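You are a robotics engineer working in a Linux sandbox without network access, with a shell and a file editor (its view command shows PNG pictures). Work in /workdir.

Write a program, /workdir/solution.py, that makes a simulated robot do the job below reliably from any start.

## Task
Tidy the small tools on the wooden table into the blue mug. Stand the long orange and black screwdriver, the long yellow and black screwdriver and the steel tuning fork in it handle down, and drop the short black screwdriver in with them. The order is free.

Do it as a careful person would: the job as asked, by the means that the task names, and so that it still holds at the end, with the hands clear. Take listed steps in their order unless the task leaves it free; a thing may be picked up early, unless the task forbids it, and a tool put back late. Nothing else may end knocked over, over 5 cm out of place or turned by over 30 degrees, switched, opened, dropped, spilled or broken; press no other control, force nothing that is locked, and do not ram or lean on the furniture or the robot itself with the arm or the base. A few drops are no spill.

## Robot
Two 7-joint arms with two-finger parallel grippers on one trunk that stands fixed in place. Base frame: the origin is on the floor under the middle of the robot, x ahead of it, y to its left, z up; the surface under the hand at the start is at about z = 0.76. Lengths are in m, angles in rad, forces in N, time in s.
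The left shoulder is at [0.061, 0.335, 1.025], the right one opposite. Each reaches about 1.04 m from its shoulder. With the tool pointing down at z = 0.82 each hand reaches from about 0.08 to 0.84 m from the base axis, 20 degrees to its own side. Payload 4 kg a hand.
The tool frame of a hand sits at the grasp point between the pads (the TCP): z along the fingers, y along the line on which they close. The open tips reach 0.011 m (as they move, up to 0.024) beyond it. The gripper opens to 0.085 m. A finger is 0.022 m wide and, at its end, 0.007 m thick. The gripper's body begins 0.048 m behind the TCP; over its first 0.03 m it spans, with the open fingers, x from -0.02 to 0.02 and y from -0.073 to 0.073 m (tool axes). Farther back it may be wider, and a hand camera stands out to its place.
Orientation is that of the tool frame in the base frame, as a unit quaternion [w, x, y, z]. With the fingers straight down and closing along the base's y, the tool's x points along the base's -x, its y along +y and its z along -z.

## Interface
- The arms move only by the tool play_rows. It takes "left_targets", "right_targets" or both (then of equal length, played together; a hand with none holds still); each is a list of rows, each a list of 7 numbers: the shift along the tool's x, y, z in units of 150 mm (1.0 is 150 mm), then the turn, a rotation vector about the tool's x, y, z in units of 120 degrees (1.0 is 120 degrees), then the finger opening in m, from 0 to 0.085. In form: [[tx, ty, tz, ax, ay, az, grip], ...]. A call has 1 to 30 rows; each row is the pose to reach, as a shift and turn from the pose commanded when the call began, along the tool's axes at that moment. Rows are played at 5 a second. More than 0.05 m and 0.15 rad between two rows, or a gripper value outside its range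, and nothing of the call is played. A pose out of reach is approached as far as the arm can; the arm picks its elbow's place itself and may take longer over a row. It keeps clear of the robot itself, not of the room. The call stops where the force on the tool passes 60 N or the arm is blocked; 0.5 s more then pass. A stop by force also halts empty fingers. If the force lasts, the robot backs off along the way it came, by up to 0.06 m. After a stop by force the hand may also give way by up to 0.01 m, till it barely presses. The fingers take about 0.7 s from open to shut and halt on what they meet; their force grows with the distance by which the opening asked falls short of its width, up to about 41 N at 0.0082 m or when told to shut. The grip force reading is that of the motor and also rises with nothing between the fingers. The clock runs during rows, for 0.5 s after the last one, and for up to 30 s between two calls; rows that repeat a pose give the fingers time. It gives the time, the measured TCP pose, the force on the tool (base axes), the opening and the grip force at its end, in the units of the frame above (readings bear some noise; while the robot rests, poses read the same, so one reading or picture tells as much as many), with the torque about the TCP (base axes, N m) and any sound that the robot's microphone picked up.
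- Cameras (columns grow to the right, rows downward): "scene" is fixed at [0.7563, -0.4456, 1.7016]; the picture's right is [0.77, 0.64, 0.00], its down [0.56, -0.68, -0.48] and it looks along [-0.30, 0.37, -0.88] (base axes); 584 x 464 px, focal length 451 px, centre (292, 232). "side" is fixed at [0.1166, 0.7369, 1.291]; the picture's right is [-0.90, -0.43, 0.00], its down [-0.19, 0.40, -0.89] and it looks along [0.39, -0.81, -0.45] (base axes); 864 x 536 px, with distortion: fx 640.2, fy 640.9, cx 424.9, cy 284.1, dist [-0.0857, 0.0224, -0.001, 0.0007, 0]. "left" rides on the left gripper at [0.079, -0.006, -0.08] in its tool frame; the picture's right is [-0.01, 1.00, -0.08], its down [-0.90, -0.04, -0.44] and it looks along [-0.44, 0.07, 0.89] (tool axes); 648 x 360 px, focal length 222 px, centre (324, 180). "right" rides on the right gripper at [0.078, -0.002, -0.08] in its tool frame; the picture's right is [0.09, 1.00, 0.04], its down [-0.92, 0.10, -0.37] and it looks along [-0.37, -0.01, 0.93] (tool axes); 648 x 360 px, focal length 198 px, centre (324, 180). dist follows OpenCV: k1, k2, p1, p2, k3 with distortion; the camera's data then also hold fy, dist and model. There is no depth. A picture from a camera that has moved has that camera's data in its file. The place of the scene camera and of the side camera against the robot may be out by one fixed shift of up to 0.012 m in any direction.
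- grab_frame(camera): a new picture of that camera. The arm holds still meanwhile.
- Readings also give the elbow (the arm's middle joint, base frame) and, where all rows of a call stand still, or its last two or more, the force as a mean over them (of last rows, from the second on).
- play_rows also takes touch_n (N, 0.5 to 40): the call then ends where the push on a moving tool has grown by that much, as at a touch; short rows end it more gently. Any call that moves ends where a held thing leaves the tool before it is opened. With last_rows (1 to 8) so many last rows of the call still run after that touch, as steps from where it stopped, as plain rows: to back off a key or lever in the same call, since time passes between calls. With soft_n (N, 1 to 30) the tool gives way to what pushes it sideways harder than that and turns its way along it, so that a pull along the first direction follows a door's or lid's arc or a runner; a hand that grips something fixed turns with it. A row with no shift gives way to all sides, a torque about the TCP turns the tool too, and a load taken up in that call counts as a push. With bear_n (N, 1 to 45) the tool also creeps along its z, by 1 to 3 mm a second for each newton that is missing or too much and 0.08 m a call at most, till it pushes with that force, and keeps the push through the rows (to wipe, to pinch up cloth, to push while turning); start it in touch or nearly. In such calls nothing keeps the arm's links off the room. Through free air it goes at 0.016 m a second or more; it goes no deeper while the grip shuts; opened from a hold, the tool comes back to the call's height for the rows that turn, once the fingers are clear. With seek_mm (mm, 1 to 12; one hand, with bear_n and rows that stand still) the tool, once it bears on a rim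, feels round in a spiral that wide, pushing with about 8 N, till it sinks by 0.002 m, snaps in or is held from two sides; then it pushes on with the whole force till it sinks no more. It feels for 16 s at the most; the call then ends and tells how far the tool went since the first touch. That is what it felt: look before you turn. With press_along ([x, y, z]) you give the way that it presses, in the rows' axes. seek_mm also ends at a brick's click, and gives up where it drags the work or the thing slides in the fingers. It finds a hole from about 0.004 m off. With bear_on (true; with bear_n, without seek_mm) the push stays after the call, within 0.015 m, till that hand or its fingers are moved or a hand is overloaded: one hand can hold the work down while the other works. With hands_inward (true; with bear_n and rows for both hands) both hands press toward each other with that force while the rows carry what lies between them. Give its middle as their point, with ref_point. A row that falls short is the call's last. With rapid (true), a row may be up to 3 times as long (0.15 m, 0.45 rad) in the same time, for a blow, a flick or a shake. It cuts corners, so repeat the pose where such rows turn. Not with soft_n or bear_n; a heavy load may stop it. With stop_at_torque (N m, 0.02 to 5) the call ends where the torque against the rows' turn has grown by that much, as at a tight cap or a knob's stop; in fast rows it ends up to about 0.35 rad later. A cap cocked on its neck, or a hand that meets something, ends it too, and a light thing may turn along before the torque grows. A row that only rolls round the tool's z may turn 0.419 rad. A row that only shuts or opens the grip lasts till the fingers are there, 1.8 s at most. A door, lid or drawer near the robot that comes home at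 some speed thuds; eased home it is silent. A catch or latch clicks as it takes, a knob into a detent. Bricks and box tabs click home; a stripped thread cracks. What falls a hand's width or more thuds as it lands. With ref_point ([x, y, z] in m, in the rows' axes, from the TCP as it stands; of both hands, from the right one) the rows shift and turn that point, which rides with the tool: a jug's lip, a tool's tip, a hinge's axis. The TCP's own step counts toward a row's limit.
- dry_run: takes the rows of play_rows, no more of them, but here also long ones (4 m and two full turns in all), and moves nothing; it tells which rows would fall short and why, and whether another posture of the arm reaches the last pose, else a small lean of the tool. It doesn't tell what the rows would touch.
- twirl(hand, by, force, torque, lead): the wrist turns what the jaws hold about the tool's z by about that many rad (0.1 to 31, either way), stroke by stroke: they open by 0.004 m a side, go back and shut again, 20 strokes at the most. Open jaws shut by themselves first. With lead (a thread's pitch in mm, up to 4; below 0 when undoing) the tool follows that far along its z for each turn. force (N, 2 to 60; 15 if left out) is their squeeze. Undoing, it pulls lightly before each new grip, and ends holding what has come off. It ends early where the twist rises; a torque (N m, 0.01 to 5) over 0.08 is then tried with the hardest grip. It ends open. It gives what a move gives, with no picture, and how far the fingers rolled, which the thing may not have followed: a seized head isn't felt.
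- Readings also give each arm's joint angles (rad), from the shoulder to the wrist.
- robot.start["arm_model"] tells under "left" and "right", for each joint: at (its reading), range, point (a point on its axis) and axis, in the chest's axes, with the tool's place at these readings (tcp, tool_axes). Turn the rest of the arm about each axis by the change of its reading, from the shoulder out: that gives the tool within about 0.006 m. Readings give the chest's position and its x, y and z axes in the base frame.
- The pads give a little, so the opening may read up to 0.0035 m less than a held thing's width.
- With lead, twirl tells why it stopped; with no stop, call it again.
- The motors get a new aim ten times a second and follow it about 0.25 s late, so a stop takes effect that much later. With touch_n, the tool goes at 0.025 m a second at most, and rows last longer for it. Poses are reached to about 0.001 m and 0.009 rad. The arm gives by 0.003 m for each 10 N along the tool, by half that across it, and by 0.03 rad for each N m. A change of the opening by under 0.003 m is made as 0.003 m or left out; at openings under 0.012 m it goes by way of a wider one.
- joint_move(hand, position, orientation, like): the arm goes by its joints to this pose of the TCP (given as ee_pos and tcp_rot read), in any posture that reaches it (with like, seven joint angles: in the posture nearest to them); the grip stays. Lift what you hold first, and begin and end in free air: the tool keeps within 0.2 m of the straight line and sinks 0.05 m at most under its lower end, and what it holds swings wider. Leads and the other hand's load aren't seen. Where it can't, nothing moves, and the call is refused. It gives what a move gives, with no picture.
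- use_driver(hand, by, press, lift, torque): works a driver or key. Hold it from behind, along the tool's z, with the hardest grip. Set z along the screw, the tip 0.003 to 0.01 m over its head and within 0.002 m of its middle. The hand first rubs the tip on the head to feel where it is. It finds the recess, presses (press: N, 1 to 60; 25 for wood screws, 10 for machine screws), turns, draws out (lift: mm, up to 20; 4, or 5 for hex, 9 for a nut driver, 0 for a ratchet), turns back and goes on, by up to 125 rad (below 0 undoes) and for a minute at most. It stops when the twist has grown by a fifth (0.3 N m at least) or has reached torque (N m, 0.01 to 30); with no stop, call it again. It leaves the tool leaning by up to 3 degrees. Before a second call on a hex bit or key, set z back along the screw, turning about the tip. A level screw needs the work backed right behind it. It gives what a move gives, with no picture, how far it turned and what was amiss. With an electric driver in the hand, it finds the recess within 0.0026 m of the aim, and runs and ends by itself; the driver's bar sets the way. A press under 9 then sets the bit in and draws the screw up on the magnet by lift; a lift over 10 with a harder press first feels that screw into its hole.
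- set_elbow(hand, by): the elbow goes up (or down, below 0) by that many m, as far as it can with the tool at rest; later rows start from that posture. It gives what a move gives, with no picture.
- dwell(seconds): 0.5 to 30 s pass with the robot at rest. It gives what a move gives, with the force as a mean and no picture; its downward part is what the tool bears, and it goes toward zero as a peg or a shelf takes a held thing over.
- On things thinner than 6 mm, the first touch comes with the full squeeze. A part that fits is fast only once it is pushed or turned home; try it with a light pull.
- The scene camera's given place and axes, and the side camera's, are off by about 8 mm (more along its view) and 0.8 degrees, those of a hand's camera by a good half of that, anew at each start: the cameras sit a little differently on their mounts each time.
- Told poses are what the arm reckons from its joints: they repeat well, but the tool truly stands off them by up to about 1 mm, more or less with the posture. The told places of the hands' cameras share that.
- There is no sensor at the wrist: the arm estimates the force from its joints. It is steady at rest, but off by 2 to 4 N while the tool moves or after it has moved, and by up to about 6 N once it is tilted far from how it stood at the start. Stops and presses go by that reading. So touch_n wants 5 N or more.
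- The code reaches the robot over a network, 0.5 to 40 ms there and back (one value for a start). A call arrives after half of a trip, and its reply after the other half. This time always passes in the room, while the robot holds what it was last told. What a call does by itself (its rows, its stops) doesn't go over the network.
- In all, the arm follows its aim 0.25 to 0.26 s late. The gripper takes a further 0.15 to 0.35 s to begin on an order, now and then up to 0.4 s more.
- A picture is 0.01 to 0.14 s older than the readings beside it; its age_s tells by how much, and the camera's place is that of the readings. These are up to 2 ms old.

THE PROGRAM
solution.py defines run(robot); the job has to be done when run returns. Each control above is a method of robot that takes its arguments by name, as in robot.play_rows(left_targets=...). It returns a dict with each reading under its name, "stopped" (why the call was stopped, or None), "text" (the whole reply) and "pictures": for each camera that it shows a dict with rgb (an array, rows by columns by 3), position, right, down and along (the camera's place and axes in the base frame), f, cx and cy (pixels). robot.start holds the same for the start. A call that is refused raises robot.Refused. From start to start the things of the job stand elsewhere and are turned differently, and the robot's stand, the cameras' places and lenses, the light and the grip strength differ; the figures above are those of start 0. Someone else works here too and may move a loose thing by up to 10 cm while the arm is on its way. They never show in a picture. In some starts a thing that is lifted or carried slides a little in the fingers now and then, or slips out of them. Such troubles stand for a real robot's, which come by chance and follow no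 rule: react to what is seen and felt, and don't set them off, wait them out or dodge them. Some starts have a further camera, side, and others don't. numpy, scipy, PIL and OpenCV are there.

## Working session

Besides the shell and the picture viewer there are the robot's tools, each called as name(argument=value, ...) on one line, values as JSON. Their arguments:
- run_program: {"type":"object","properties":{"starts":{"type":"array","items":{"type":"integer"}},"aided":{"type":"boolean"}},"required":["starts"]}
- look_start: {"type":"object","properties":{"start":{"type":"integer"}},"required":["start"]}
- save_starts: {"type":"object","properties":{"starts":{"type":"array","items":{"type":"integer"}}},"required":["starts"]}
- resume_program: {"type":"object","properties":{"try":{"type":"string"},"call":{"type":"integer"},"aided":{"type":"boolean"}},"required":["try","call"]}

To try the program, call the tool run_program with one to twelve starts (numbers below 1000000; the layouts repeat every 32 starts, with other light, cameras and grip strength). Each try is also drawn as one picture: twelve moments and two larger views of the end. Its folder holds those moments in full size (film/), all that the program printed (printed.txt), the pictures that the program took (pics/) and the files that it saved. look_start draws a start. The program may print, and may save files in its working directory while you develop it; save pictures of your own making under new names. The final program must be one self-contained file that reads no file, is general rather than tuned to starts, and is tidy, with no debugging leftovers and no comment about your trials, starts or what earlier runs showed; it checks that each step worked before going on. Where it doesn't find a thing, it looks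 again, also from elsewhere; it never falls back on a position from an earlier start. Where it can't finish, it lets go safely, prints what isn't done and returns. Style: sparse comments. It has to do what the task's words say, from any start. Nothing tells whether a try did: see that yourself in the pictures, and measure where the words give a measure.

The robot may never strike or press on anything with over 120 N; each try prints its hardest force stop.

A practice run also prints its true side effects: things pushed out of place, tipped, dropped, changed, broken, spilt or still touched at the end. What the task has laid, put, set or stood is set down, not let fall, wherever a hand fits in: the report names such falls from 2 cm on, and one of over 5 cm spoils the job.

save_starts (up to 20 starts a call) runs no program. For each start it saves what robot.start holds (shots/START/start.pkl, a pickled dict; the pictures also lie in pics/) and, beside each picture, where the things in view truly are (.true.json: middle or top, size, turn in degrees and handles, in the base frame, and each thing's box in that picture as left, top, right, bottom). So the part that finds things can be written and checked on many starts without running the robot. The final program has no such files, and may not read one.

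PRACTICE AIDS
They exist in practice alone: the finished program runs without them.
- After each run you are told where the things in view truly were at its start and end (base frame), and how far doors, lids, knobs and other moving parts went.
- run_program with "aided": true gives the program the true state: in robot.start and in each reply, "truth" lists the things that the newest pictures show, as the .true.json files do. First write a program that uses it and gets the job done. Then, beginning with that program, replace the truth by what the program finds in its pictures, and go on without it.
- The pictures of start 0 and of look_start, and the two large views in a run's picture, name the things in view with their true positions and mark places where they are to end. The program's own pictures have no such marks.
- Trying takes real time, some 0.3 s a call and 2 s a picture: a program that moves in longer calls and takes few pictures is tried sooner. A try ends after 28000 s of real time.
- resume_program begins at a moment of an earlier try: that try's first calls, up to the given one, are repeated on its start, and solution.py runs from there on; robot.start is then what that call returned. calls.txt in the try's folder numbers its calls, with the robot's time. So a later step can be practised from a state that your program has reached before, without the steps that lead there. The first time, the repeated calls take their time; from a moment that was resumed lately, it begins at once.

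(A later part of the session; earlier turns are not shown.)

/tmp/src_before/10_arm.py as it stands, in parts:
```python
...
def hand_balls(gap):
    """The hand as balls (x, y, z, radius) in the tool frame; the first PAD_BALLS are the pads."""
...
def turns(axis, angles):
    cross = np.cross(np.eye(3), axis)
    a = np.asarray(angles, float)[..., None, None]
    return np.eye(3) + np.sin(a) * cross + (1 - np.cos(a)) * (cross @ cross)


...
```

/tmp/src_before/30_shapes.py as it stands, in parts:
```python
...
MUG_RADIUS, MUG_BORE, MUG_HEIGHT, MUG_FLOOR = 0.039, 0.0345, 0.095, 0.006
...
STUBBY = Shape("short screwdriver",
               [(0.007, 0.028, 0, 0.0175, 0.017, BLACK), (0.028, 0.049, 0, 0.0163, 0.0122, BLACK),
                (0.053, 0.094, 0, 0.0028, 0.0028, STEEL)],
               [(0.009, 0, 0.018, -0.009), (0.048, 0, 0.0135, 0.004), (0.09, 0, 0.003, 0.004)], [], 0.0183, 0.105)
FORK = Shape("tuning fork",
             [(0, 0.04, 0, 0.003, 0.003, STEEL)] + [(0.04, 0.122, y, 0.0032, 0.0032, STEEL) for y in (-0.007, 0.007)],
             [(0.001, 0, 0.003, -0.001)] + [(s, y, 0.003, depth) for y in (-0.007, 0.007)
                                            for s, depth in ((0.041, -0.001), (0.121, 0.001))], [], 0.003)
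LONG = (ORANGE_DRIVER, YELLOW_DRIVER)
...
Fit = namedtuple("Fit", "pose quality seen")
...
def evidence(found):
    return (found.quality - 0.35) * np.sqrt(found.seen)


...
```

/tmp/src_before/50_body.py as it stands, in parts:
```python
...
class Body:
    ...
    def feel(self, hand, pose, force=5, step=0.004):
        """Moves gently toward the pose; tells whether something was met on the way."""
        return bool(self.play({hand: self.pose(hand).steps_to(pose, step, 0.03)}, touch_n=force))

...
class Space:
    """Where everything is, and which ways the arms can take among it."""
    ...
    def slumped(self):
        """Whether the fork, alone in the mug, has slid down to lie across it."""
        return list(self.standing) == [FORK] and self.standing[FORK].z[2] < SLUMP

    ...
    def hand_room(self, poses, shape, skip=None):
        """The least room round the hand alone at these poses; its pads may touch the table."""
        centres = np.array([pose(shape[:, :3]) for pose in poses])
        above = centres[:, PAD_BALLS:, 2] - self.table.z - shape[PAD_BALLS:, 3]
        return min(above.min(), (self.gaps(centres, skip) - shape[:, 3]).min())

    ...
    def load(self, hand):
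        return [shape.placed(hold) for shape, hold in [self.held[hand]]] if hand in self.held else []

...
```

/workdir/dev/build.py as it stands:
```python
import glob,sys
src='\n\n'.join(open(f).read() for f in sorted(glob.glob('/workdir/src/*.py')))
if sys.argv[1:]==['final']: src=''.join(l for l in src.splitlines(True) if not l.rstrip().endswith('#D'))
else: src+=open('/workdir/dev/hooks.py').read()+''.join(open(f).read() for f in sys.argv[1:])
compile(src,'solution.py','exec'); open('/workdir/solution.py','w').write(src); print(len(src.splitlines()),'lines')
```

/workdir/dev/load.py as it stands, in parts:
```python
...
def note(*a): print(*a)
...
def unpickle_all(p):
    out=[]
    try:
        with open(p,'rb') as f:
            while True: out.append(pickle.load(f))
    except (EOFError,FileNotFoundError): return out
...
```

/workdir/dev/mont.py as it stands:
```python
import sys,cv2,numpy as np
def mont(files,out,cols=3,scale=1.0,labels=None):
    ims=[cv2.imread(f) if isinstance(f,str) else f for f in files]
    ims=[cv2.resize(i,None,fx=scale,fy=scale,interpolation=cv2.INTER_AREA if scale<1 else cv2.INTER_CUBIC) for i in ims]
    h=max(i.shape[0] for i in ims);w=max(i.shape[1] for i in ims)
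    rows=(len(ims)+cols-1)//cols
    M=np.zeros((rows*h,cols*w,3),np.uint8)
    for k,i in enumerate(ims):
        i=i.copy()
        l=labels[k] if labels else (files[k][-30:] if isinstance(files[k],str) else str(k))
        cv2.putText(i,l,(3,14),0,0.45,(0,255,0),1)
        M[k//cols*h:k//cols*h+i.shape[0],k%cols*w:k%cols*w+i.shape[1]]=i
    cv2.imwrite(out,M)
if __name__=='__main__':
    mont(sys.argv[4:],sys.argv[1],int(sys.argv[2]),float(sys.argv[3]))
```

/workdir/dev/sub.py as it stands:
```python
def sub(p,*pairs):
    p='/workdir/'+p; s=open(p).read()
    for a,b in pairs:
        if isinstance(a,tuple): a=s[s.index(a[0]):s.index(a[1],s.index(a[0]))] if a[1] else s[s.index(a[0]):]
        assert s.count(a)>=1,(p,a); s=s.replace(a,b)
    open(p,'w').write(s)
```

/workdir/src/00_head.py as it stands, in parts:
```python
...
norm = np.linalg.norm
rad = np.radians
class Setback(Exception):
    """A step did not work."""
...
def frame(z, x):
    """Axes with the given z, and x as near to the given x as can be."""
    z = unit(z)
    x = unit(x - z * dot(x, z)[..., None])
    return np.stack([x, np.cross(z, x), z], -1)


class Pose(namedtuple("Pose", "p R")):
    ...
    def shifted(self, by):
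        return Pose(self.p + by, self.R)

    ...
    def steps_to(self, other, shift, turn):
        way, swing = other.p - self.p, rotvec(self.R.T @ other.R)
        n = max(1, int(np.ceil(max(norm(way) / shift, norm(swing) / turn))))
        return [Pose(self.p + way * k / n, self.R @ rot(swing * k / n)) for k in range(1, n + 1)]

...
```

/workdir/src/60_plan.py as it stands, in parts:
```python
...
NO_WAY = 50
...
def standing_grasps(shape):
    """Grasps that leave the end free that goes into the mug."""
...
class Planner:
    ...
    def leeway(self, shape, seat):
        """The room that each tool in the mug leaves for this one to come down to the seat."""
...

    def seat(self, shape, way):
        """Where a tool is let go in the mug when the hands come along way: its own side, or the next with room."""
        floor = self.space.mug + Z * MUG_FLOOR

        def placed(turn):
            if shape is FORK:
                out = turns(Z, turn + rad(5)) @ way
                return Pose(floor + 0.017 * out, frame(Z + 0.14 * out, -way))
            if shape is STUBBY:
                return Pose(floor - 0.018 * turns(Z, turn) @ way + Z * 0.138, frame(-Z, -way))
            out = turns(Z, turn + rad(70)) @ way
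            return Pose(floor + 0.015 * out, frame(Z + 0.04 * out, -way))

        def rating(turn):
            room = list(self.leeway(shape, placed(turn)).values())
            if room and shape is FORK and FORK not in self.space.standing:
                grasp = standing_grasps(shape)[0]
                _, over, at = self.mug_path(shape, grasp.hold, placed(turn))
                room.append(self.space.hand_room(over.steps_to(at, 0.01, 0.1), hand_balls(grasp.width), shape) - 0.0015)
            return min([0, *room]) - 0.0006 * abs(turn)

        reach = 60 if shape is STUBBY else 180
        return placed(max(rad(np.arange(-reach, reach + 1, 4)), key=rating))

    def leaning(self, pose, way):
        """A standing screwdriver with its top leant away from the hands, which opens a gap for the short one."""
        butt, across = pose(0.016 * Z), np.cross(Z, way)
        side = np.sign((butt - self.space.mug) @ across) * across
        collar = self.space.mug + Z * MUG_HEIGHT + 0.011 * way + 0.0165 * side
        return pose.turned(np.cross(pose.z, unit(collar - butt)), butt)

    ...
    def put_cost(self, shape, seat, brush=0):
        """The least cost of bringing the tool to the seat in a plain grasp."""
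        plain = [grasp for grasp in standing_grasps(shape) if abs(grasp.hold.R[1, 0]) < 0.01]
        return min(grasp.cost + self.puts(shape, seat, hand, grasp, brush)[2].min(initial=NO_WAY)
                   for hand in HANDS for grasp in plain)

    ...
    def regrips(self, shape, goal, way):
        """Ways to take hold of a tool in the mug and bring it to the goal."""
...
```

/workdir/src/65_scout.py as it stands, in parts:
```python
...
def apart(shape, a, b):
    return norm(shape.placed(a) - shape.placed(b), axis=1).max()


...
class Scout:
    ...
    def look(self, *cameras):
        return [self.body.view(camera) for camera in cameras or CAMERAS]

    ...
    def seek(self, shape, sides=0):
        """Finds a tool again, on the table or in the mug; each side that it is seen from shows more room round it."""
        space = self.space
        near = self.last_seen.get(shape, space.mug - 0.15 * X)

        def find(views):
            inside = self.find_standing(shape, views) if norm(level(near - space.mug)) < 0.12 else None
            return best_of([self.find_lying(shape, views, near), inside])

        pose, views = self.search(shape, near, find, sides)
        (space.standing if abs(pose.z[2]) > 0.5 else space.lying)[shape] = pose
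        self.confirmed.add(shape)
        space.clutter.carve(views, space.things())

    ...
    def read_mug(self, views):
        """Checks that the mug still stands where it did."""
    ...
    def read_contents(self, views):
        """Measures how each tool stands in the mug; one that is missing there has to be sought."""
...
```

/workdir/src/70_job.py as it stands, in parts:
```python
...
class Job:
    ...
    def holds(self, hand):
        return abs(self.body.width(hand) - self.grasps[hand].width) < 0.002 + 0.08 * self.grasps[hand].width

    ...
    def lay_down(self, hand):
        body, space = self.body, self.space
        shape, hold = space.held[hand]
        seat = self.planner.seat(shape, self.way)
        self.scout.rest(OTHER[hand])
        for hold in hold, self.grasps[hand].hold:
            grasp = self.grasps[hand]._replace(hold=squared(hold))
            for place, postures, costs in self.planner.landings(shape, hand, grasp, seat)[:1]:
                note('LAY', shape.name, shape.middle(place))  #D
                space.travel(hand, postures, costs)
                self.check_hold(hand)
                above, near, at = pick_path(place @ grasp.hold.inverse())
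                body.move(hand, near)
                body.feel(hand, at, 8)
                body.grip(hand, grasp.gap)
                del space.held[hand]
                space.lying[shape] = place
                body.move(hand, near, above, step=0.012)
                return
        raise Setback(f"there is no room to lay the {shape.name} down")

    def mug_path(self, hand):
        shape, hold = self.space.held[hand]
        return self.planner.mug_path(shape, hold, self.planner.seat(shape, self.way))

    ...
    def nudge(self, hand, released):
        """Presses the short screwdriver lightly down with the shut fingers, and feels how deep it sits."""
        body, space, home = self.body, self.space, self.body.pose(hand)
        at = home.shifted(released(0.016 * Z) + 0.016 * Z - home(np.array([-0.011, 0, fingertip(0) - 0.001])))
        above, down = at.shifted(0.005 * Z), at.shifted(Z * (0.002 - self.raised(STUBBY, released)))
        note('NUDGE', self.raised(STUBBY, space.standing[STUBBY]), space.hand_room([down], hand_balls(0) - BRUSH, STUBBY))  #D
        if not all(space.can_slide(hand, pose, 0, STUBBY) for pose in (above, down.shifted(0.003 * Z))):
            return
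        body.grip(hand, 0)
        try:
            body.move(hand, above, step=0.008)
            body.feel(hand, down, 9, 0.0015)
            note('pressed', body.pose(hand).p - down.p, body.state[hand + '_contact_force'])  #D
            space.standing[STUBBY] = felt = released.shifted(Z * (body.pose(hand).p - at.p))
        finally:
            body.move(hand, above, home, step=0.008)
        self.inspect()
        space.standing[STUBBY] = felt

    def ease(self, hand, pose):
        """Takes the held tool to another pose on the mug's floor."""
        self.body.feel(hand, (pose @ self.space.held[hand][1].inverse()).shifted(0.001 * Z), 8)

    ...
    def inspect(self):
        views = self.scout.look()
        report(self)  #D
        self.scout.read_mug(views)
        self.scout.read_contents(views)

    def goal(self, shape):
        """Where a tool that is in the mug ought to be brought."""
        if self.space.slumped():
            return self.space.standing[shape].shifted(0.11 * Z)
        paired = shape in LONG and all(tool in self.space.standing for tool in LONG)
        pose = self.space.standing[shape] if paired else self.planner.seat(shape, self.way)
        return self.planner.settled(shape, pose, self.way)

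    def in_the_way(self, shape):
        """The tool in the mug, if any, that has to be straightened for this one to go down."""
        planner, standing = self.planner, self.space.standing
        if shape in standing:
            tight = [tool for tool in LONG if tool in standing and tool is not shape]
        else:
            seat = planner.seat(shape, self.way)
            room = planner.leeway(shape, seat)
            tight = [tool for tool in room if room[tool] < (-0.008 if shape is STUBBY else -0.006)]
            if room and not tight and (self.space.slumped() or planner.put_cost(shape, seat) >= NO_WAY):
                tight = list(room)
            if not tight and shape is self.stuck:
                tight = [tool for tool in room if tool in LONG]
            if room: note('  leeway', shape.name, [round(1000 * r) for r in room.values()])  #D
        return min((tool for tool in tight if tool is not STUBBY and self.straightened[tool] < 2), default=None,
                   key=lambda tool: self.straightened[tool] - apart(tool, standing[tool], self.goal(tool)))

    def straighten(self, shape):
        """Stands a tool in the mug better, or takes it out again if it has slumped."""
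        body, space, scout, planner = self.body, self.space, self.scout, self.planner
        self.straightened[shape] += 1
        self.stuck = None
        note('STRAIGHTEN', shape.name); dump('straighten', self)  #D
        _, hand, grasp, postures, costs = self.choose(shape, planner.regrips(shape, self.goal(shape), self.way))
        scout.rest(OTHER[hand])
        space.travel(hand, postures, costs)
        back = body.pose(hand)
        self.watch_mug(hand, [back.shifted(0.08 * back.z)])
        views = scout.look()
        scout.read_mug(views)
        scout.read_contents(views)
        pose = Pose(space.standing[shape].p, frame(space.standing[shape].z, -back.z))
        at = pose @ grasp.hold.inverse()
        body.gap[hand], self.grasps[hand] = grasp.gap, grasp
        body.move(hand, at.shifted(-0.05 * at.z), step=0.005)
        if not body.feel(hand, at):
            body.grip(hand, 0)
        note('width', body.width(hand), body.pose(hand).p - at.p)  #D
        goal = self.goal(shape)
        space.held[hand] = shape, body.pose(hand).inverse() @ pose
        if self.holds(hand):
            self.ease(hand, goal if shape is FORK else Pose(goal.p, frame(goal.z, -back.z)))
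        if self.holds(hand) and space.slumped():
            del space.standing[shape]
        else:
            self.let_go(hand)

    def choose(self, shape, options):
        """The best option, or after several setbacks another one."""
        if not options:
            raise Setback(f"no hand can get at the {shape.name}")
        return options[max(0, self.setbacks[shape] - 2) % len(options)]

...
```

```bash
cd /workdir && cat > dev/t_astray.py <<'E'
exec(open('/workdir/dev/load.py').read())
import os
rows=[]
for d in sorted(glob.glob('/workdir/runs/0[2-4]*_start*')):
    if not os.path.exists(d+'/checks.pkl') or int(d.split('/')[-1][:3])<27: continue
    st=unpickle_all(d+'/states.pkl'); 
    if not st: continue
    way=st[0]['way']; C=unpickle_all(d+'/checks.pkl'); out={1:[],2:[],3:[]}
    for c in C:
        if c['tag']=='standing' and c['shape']=='tuning fork' and len(c['standing'])<4:
            P=Pose(*c['found'][0]); o=turns(Z,rad(5))@way; seat=Pose(c['mug']+Z*MUG_FLOOR+.017*o,frame(Z+.14*o,-way))
            if evidence(Fit(P,*c['found'][1:]))>.08: out[len(c['standing'])].append((round(1000*norm(P(.11*Z)-seat(.11*Z))),round(1000*norm(P.p-seat.p))))
    print(d.split('/')[-1],{k:np.max(v,0).tolist() for k,v in out.items() if v})
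E
python3 dev/t_astray.py
```

```text
027_start30 {1: [5, 10], 2: [7, 8], 3: [9, 13]}
028_start23 {1: [3, 1]}
028_start26 {1: [2, 8]}
028_start32 {1: [4, 7]}
029_start52 {1: [2, 10], 2: [3, 11], 3: [2, 8]}
029_start53 {1: [4, 7], 2: [5, 7], 3: [4, 13]}
029_start54 {1: [4, 5], 2: [4, 8], 3: [4, 11]}
029_start55 {1: [5, 9], 2: [4, 16], 3: [5, 13]}
029_start56 {1: [7, 9], 2: [10, 9], 3: [9, 7]}
029_start57 {1: [4, 5], 2: [6, 4], 3: [7, 4]}
029_start58 {1: [3, 7], 2: [2, 14], 3: [2, 19]}
029_start59 {1: [4, 9], 2: [3, 9], 3: [3, 6]}
029_start60 {1: [3, 2], 2: [5, 8], 3: [6, 11]}
029_start61 {1: [3, 11], 2: [8, 12], 3: [6, 12]}
029_start62 {1: [4, 5], 2: [5, 1], 3: [7, 7]}
029_start63 {1: [4, 10], 2: [5, 8], 3: [13, 17]}
030_start58 {}
031_start62 {}
032_start62 {}
036_start323 {1: [30, 43], 2: [20, 41], 3: [17, 36]}
036_start38 {1: [15, 18], 2: [4, 12], 3: [10, 7]}
036_start53 {1: [26, 29], 2: [25, 44], 3: [19, 34]}
036_start59 {1: [24, 43], 2: [17, 29], 3: [17, 18]}
037_start323 {1: [20, 17], 2: [34, 32], 3: [12, 38]}
037_start38 {1: [17, 19], 2: [19, 38], 3: [12, 34]}
037_start53 {1: [20, 23], 2: [14, 41], 3: [11, 36]}
037_start59 {1: [15, 23], 2: [10, 25], 3: [7, 23]}
038_start323 {1: [15, 47]}
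038_start38 {1: [29, 46], 2: [4, 6], 3: [6, 12]}
038_start53 {1: [21, 46], 2: [18, 39], 3: [26, 22]}
038_start59 {1: [18, 47], 2: [2, 4], 3: [2, 6]}
040_start207 {1: [3, 2], 2: [5, 11], 3: [3, 13]}
041_start202 {1: [5, 5], 2: [5, 4]}
041_start207 {1: [3, 2], 2: [7, 11], 3: [7, 14]}
041_start208 {1: [3, 7], 2: [8, 9], 3: [6, 11]}
042_start202 {1: [4, 6], 2: [7, 6], 3: [11, 8]}
042_start207 {}
042_start208 {}
043_start202 {3: [61, 42]}
043_start203 {3: [66, 44]}
043_start207 {}
043_start208 {}
044_start207 {2: [68, 36], 3: [65, 43]}
044_start208 {3: [67, 22]}
046_start407 {1: [3, 5], 2: [3, 8], 3: [2, 8]}
046_start454 {1: [4, 3], 2: [6, 4], 3: [3, 5]}
```

```bash
cd /workdir && python3 - <<'E'
exec(open('dev/sub.py').read())
sub('src/60_plan.py',
(('    def seat(self, shape, way):','    def leaning('),'''    def place(self, shape, way, turn=0):
        """A tool's pose at its own side of the mug when the hands come along way, or by turn farther round."""
        floor = self.space.mug + Z * MUG_FLOOR
        if shape is FORK:
            out = turns(Z, turn + rad(5)) @ way
            return Pose(floor + 0.017 * out, frame(Z + 0.14 * out, -way))
        if shape is STUBBY:
            return Pose(floor - 0.018 * turns(Z, turn) @ way + Z * 0.138, frame(-Z, -way))
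        out = turns(Z, turn + rad(70)) @ way
        return Pose(floor + 0.015 * out, frame(Z + 0.04 * out, -way))

    def seat(self, shape, way):
        """Where a tool is let go in the mug: its own place, or the nearest with room."""
        def rating(turn):
            place = self.place(shape, way, turn)
            room = list(self.leeway(shape, place).values())
            if room and shape is FORK and FORK not in self.space.standing:
                grasp = standing_grasps(shape)[0]
                _, over, at = self.mug_path(shape, grasp.hold, place)
                room.append(self.space.hand_room(over.steps_to(at, 0.01, 0.1), hand_balls(grasp.width), shape) - 0.0015)
            return min([0, *room]) - 0.0006 * abs(turn)

        reach = 60 if shape is STUBBY else 180
        return self.place(shape, way, max(rad(np.arange(-reach, reach + 1, 4)), key=rating))

'''))
sub('src/70_job.py',
(('    def goal(self, shape):','        paired ='),'''    def astray(self):
        """Whether the fork has slid from its place while no more than one screwdriver has to come out for it."""
        standing = self.space.standing
        return (FORK in standing and len(standing) < 3 and self.straightened[FORK] < 3
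                and apart(FORK, standing[FORK], self.planner.place(FORK, self.way)) > 0.032)

    def must_come_out(self, shape):
        return self.space.slumped() or shape in LONG and self.astray()

    def goal(self, shape):
        """Where a tool that is in the mug ought to be brought."""
        if self.must_come_out(shape):
            return self.space.standing[shape].shifted(0.11 * Z)
'''),
('''            tight = [tool for tool in LONG if tool in standing and tool is not shape]
        else:''','''            tight = [tool for tool in LONG if tool in standing and tool is not shape]
        elif self.astray():
            return next((tool for tool in LONG if tool in standing and self.straightened[tool] < 2), FORK)
        else:'''),
('(self.space.slumped() or planner.put_cost(shape, seat) >= NO_WAY)','planner.put_cost(shape, seat) >= NO_WAY'),
('''        """Stands a tool in the mug better, or takes it out again if it has slumped."""''','''        """Stands a tool in the mug better, or takes it out again."""'''),
('''        self.stuck = None
        note('STRAIGHTEN', shape.name)''','''        self.stuck, out = None, self.must_come_out(shape)
        note('STRAIGHTEN', shape.name, out)'''),
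('''        views = scout.look()
        scout.read_mug(views)
        scout.read_contents(views)
        pose = Pose(''','''        self.inspect()
        if self.must_come_out(shape) != out:
            raise Setback("the tuning fork has moved in the mug")
        pose = Pose('''),
('''        if self.holds(hand) and space.slumped():
            del space.standing[shape]
''','''        if self.holds(hand) and out:
            del space.standing[shape]
            self.inspect()
'''),
('''        body, space, scout, planner = self.body, self.space, self.scout, self.planner
        self.straightened''','''        body, space = self.body, self.space
        self.straightened'''),
('''self.choose(shape, planner.regrips(shape, self.goal(shape), self.way))
        scout.rest''','''self.choose(shape, self.planner.regrips(shape, self.goal(shape), self.way))
        self.scout.rest'''),
)
sub('src/65_scout.py',('''"""Finds a tool again, on the table or in the mug; each side that it is seen from shows more room round it."""''','''"""Finds a tool again, on the table or in the mug; a look from more sides shows more room round it."""'''))
E
cat > dev/x_astray.py <<'E'

_let_go, _astray, _seat, _slumped, _itw = Job.let_go, Job.astray, Planner.seat, Space.slumped, Job.in_the_way
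X_ = dict(on=False)
def kind(space): return X_.setdefault('k', int(space.mug[0] * 1e5) % 3)
def let_go(self, hand):
    shape, hold = self.space.held[hand]
    if shape is FORK and not X_['on']:
        k = kind(self.space); out = turns(Z, rad((-110, -20, -90)[k])) @ self.way
        note('x kind', k)
        if k == 0: self.ease(hand, Pose(self.space.mug + Z * 0.006 + 0.012 * out, frame(Z + 0.14 * out, -self.way)))
        else: self.ease(hand, Pose(self.space.mug + Z * 0.009 - 0.008 * out, frame(Z + 0.2 * out, -self.way)))
    if shape in LONG: X_['on'] = True
    _let_go(self, hand)
Job.let_go = let_go
Job.in_the_way = lambda self, shape: _itw(self, shape) if X_['on'] else None
E
sed -n '/def straighten/,/def choose/p' src/70_job.py; python3 dev/build.py dev/x_astray.py
```

```text
    def straighten(self, shape):
        """Stands a tool in the mug better, or takes it out again."""
        body, space = self.body, self.space
        self.straightened[shape] += 1
        self.stuck, out = None, self.must_come_out(shape)
        note('STRAIGHTEN', shape.name, out); dump('straighten', self)  #D
        _, hand, grasp, postures, costs = self.choose(shape, self.planner.regrips(shape, self.goal(shape), self.way))
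        self.scout.rest(OTHER[hand])
        space.travel(hand, postures, costs)
        back = body.pose(hand)
        self.watch_mug(hand, [back.shifted(0.08 * back.z)])
        self.inspect()
        if self.must_come_out(shape) != out:
            raise Setback("the tuning fork has moved in the mug")
        pose = Pose(space.standing[shape].p, frame(space.standing[shape].z, -back.z))
        at = pose @ grasp.hold.inverse()
        body.gap[hand], self.grasps[hand] = grasp.gap, grasp
        body.move(hand, at.shifted(-0.05 * at.z), step=0.005)
        if not body.feel(hand, at):
            body.grip(hand, 0)
        note('width', body.width(hand), body.pose(hand).p - at.p)  #D
        goal = self.goal(shape)
        space.held[hand] = shape, body.pose(hand).inverse() @ pose
        if self.holds(hand):
            self.ease(hand, goal if shape is FORK else Pose(goal.p, frame(goal.z, -back.z)))
        if self.holds(hand) and out:
            del space.standing[shape]
            self.inspect()
        else:
            self.let_go(hand)

    def choose(self, shape, options):
2005 lines
```

```bash
cd /workdir && python3 - <<'E'
exec(open('dev/sub.py').read())
sub('src/70_job.py',
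('''        """Takes the held tool to another pose on the mug's floor."""
        self.body.feel(''','''        """Takes the held tool gently to another pose; tells whether it caught on the way."""
        return self.body.feel('''),
('''        if self.holds(hand):
            self.ease(hand, goal if shape is FORK else Pose(goal.p, frame(goal.z, -back.z)))
        if self.holds(hand) and out:
            del space.standing[shape]
            self.inspect()
        else:
            self.let_go(hand)
''','''        if self.holds(hand):
            caught = self.ease(hand, goal if shape is FORK else Pose(goal.p, frame(goal.z, -back.z)))
            if out and not (caught and self.holds(hand)):
                del space.standing[shape]
                self.inspect()
                return
            if out:
                self.ease(hand, pose)
        self.let_go(hand)
'''))
E
python3 dev/build.py dev/x_astray.py
```

```text
2007 lines
```

run_program(starts=[454,38,53,59,323,202], aided=true)

```text
start 454: the program ran to its end; ended at 574 s after 322 calls; force stops 0; side effects: none; picture: runs/047_start454/film.png
truly, at the start (base frame, m): cross screwdriver middle [0.308, 0.162, 0.781], turned -45.0 degrees; mug middle [0.573, 0.188, 0.813], turned 90.0 degrees; flat screwdriver middle [0.67, -0.16, 0.781], turned -163.0 degrees; tuning fork middle [0.362, -0.026, 0.768], turned -127.0 degrees; stubby screwdriver middle [0.486, -0.138, 0.782], turned 102.0 degrees; trumpet middle [0.382, 0.54, 0.823], turned -66.0 degrees; kitchen scale middle [0.424, -0.331, 0.774], turned -66.0 degrees
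truly, at the end (base frame, m): cross screwdriver middle [0.551, 0.181, 0.874], turned -98.0 degrees; mug middle [0.566, 0.192, 0.813], turned 87.0 degrees; flat screwdriver middle [0.588, 0.178, 0.879], turned 54.0 degrees; tuning fork middle [0.579, 0.194, 0.832], turned 40.0 degrees; stubby screwdriver middle [0.555, 0.153, 0.834], turned -149.0 degrees; trumpet middle [0.382, 0.54, 0.823], turned -66.0 degrees; kitchen scale tare button middle [0.368, -0.416, 0.784], slid to -0.0 (shut 0.0, open 0.002); kitchen scale middle [0.424, -0.331, 0.774], turned -66.0 degrees
truly, parts that move: kitchen scale tare button slides from 0 (shut) to 2 (open) mm: -0 at the start, -0 to -0 on the way, -0 at the end; trumpet third valve slides from 0 (shut) to 15 (open) mm: -0 at the start, -0 to -0 on the way, -0 at the end; trumpet second valve slides from 0 (shut) to 15 (open) mm: -0 at the start, -0 to -0 on the way, -0 at the end; trumpet first valve slides from 0 (shut) to 15 (open) mm: -0 at the start, -0 to -0 on the way, -0 at the end; trumpet case lid turns from 0 (shut) to 92 (open) degrees: -0 at the start, -0 to -0 on the way, -0 at the end

start 38: the program ran to its end; ended at 883 s after 488 calls; force stops 0; side effects: none; picture: runs/047_start38/film.png
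truly, at the start (base frame, m): cross screwdriver middle [0.308, 0.162, 0.781], turned -45.0 degrees; mug middle [0.573, 0.189, 0.813], turned 90.0 degrees; flat screwdriver middle [0.67, -0.16, 0.781], turned -163.0 degrees; tuning fork middle [0.362, -0.026, 0.768], turned -127.0 degrees; stubby screwdriver middle [0.487, -0.138, 0.782], turned 103.0 degrees; trumpet middle [0.382, 0.54, 0.823], turned -66.0 degrees; kitchen scale middle [0.424, -0.331, 0.774], turned -66.0 degrees
truly, at the end (base frame, m): cross screwdriver middle [0.532, 0.168, 0.874], turned -163.0 degrees; mug middle [0.552, 0.176, 0.813], turned 86.0 degrees; flat screwdriver middle [0.576, 0.182, 0.904], turned 68.0 degrees; tuning fork middle [0.563, 0.168, 0.826], turned 103.0 degrees; stubby screwdriver middle [0.535, 0.141, 0.85], turned -118.0 degrees; trumpet middle [0.382, 0.54, 0.823], turned -66.0 degrees; kitchen scale tare button middle [0.368, -0.416, 0.784], slid to -0.0 (shut 0.0, open 0.002); kitchen scale middle [0.424, -0.331, 0.774], turned -66.0 degrees; trumpet third valve middle [0.435, 0.558, 0.789], slid to -0.0 (shut 0.0, open 0.015); trumpet second valve middle [0.424, 0.581, 0.788], slid to -0.0 (shut 0.0, open 0.015); trumpet first valve middle [0.414, 0.604, 0.788], slid to -0.0 (shut 0.0, open 0.015)
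truly, parts that move: kitchen scale tare button slides from 0 (shut) to 2 (open) mm: -0 at the start, -0 to -0 on the way, -0 at the end; trumpet third valve slides from 0 (shut) to 15 (open) mm: -0 at the start, -0 to -0 on the way, -0 at the end; trumpet second valve slides from 0 (shut) to 15 (open) mm: -0 at the start, -0 to -0 on the way, -0 at the end; trumpet first valve slides from 0 (shut) to 15 (open) mm: -0 at the start, -0 to -0 on the way, -0 at the end; trumpet case lid turns from 0 (shut) to 92 (open) degrees: -0 at the start, -0 to -0 on the way, -0 at the end
Not done: the short screwdriver is not down in the mug (it sits too high).

start 53: the program ran to its end; ended at 839 s after 459 calls; force stops 0; side effects: none; picture: runs/047_start53/film.png
truly, at the start (base frame, m): cross screwdriver middle [0.57, 0.282, 0.775], turned -173.0 degrees; mug middle [0.791, 0.164, 0.808], turned 117.0 degrees; flat screwdriver middle [0.826, -0.084, 0.776], turned 18.0 degrees; tuning fork middle [0.441, 0.006, 0.763], turned 75.0 degrees; stubby screwdriver middle [0.352, -0.24, 0.777], turned 172.0 degrees; trumpet middle [0.483, 0.579, 0.818], turned -74.0 degrees; trumpet third valve middle [0.537, 0.59, 0.784], slid to -0.0 (shut 0.0, open 0.015)
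truly, at the end (base frame, m): cross screwdriver middle [0.802, 0.172, 0.869], turned 168.0 degrees; mug middle [0.79, 0.166, 0.808], turned 139.0 degrees; flat screwdriver middle [0.819, 0.14, 0.874], turned 6.0 degrees; tuning fork middle [0.827, 0.151, 0.824], turned 67.0 degrees; stubby screwdriver middle [0.779, 0.152, 0.827], turned 150.0 degrees; trumpet middle [0.483, 0.579, 0.818], turned -74.0 degrees; kitchen scale tare button middle [0.516, -0.339, 0.779], slid to -0.0 (shut 0.0, open 0.002)
truly, parts that move: trumpet third valve slides from 0 (shut) to 15 (open) mm: -0 at the start, -0 to -0 on the way, -0 at the end; kitchen scale tare button slides from 0 (shut) to 2 (open) mm: -0 at the start, -0 to -0 on the way, -0 at the end; trumpet second valve slides from 0 (shut) to 15 (open) mm: -0 at the start, -0 to -0 on the way, -0 at the end; trumpet case lid turns from 0 (shut) to 92 (open) degrees: -0 at the start, -0 to -0 on the way, -0 at the end

start 59: the program ran to its end; ended at 834 s after 450 calls; force stops 0; side effects: none; picture: runs/047_start59/film.png
truly, at the start (base frame, m): cross screwdriver middle [0.408, 0.026, 0.769], turned 86.0 degrees; mug middle [0.569, -0.045, 0.801], turned -158.0 degrees; flat screwdriver middle [0.707, -0.023, 0.769], turned 96.0 degrees; tuning fork middle [0.459, -0.045, 0.757], turned -94.0 degrees; stubby screwdriver middle [0.292, -0.062, 0.77], turned 14.0 degrees; kitchen scale middle [0.412, -0.243, 0.763], turned -93.0 degrees; kitchen scale tare button middle [0.323, -0.294, 0.773], slid to -0.0 (shut 0.0, open 0.002); trumpet middle [0.469, 0.549, 0.812], turned -115.0 degrees
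truly, at the end (base frame, m): cross screwdriver middle [0.57, -0.014, 0.862], turned 179.0 degrees; mug middle [0.573, -0.033, 0.801], turned -149.0 degrees; flat screwdriver middle [0.609, -0.025, 0.868], turned 47.0 degrees; tuning fork middle [0.568, -0.041, 0.822], turned -141.0 degrees; stubby screwdriver middle [0.583, -0.043, 0.832], turned -136.0 degrees; trumpet middle [0.469, 0.549, 0.812], turned -115.0 degrees; kitchen scale tare button middle [0.323, -0.294, 0.773], slid to -0.0 (shut 0.0, open 0.002); kitchen scale middle [0.412, -0.243, 0.763], turned -93.0 degrees
truly, parts that move: kitchen scale tare button slides from 0 (shut) to 2 (open) mm: -0 at the start, -0 to -0 on the way, -0 at the end; trumpet third valve slides from 0 (shut) to 15 (open) mm: -0 at the start, -0 to -0 on the way, -0 at the end; trumpet second valve slides from 0 (shut) to 15 (open) mm: -0 at the start, -0 to -0 on the way, -0 at the end; trumpet first valve slides from 0 (shut) to 15 (open) mm: -0 at the start, -0 to -0 on the way, -0 at the end; trumpet case lid turns from 0 (shut) to 92 (open) degrees: -0 at the start, -0 to -0 on the way, -0 at the end
Not done: the short screwdriver is not down in the mug (it sits too high).

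start 323: the program ran to its end; ended at 874 s after 455 calls; force stops 0; side effects: none; picture: runs/047_start323/film.png
truly, at the start (base frame, m): cross screwdriver middle [0.366, 0.061, 0.773], turned -17.0 degrees; mug middle [0.568, 0.096, 0.805], turned -10.0 degrees; flat screwdriver middle [0.743, -0.168, 0.773], turned -43.0 degrees; tuning fork middle [0.28, 0.18, 0.76], turned 126.0 degrees; stubby screwdriver middle [0.362, -0.102, 0.774], turned 106.0 degrees; kitchen scale middle [0.446, -0.323, 0.766], turned -90.0 degrees; kitchen scale tare button middle [0.36, -0.378, 0.777], slid to -0.0 (shut 0.0, open 0.002)
truly, at the end (base frame, m): cross screwdriver middle [0.519, 0.099, 0.866], turned -134.0 degrees; mug middle [0.553, 0.089, 0.805], turned -10.0 degrees; flat screwdriver middle [0.555, 0.1, 0.872], turned 74.0 degrees; tuning fork middle [0.543, 0.118, 0.825], turned 73.0 degrees; stubby screwdriver middle [0.531, 0.07, 0.817], turned -126.0 degrees; kitchen scale tare button middle [0.36, -0.378, 0.777], slid to -0.0 (shut 0.0, open 0.002); trumpet middle [0.403, 0.605, 0.816], turned -71.0 degrees; kitchen scale middle [0.446, -0.323, 0.766], turned -90.0 degrees
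truly, parts that move: kitchen scale tare button slides from 0 (shut) to 2 (open) mm: -0 at the start, -0 to -0 on the way, -0 at the end; trumpet third valve slides from 0 (shut) to 15 (open) mm: -0 at the start, -0 to -0 on the way, -0 at the end; trumpet second valve slides from 0 (shut) to 15 (open) mm: -0 at the start, -0 to -0 on the way, -0 at the end; trumpet case lid turns from 0 (shut) to 92 (open) degrees: -0 at the start, -0 to -0 on the way, -0 at the end; trumpet first valve slides from 0 (shut) to 15 (open) mm: -0 at the start, -0 to -0 on the way, -0 at the end

start 202: the program ran to its end; ended at 1390 s after 555 calls; force stops 0; side effects: none; picture: runs/047_start202/film.png
truly, at the start (base frame, m): cross screwdriver middle [0.398, 0.163, 0.768], turned 7.0 degrees; mug middle [0.704, 0.05, 0.8], turned 56.0 degrees; flat screwdriver middle [0.806, -0.079, 0.768], turned 88.0 degrees; tuning fork middle [0.284, -0.078, 0.756], turned -37.0 degrees; stubby screwdriver middle [0.306, 0.023, 0.769], turned 159.0 degrees; kitchen scale middle [0.468, -0.257, 0.762], turned -94.0 degrees; kitchen scale tare button middle [0.379, -0.306, 0.772], slid to -0.0 (shut 0.0, open 0.002); trumpet middle [0.505, 0.589, 0.811], turned -89.0 degrees
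truly, at the end (base frame, m): cross screwdriver middle [0.684, 0.059, 0.859], turned 27.0 degrees; mug middle [0.686, 0.052, 0.8], turned 49.0 degrees; flat screwdriver middle [0.538, 0.02, 0.768], turned 90.0 degrees; tuning fork middle [0.692, 0.041, 0.817], turned 1.0 degrees; stubby screwdriver middle [0.651, 0.029, 0.824], turned -160.0 degrees; kitchen scale tare button middle [0.379, -0.306, 0.772], slid to -0.0 (shut 0.0, open 0.002); trumpet middle [0.505, 0.589, 0.811], turned -89.0 degrees; kitchen scale middle [0.468, -0.257, 0.762], turned -94.0 degrees
truly, parts that move: kitchen scale tare button slides from 0 (shut) to 2 (open) mm: -0 at the start, -0 to -0 on the way, -0 at the end; trumpet third valve slides from 0 (shut) to 15 (open) mm: -0 at the start, -0 to -0 on the way, -0 at the end; trumpet second valve slides from 0 (shut) to 15 (open) mm: -0 at the start, -0 to -0 on the way, -0 at the end; trumpet first valve slides from 0 (shut) to 15 (open) mm: -0 at the start, -0 to -0 on the way, -0 at the end; trumpet case lid turns from 0 (shut) to 92 (open) degrees: -0 at the start, -0 to -0 on the way, -0 at the end
Not done: the yellow screwdriver is not down in the mug (the yellow screwdriver had to be laid down again).
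```

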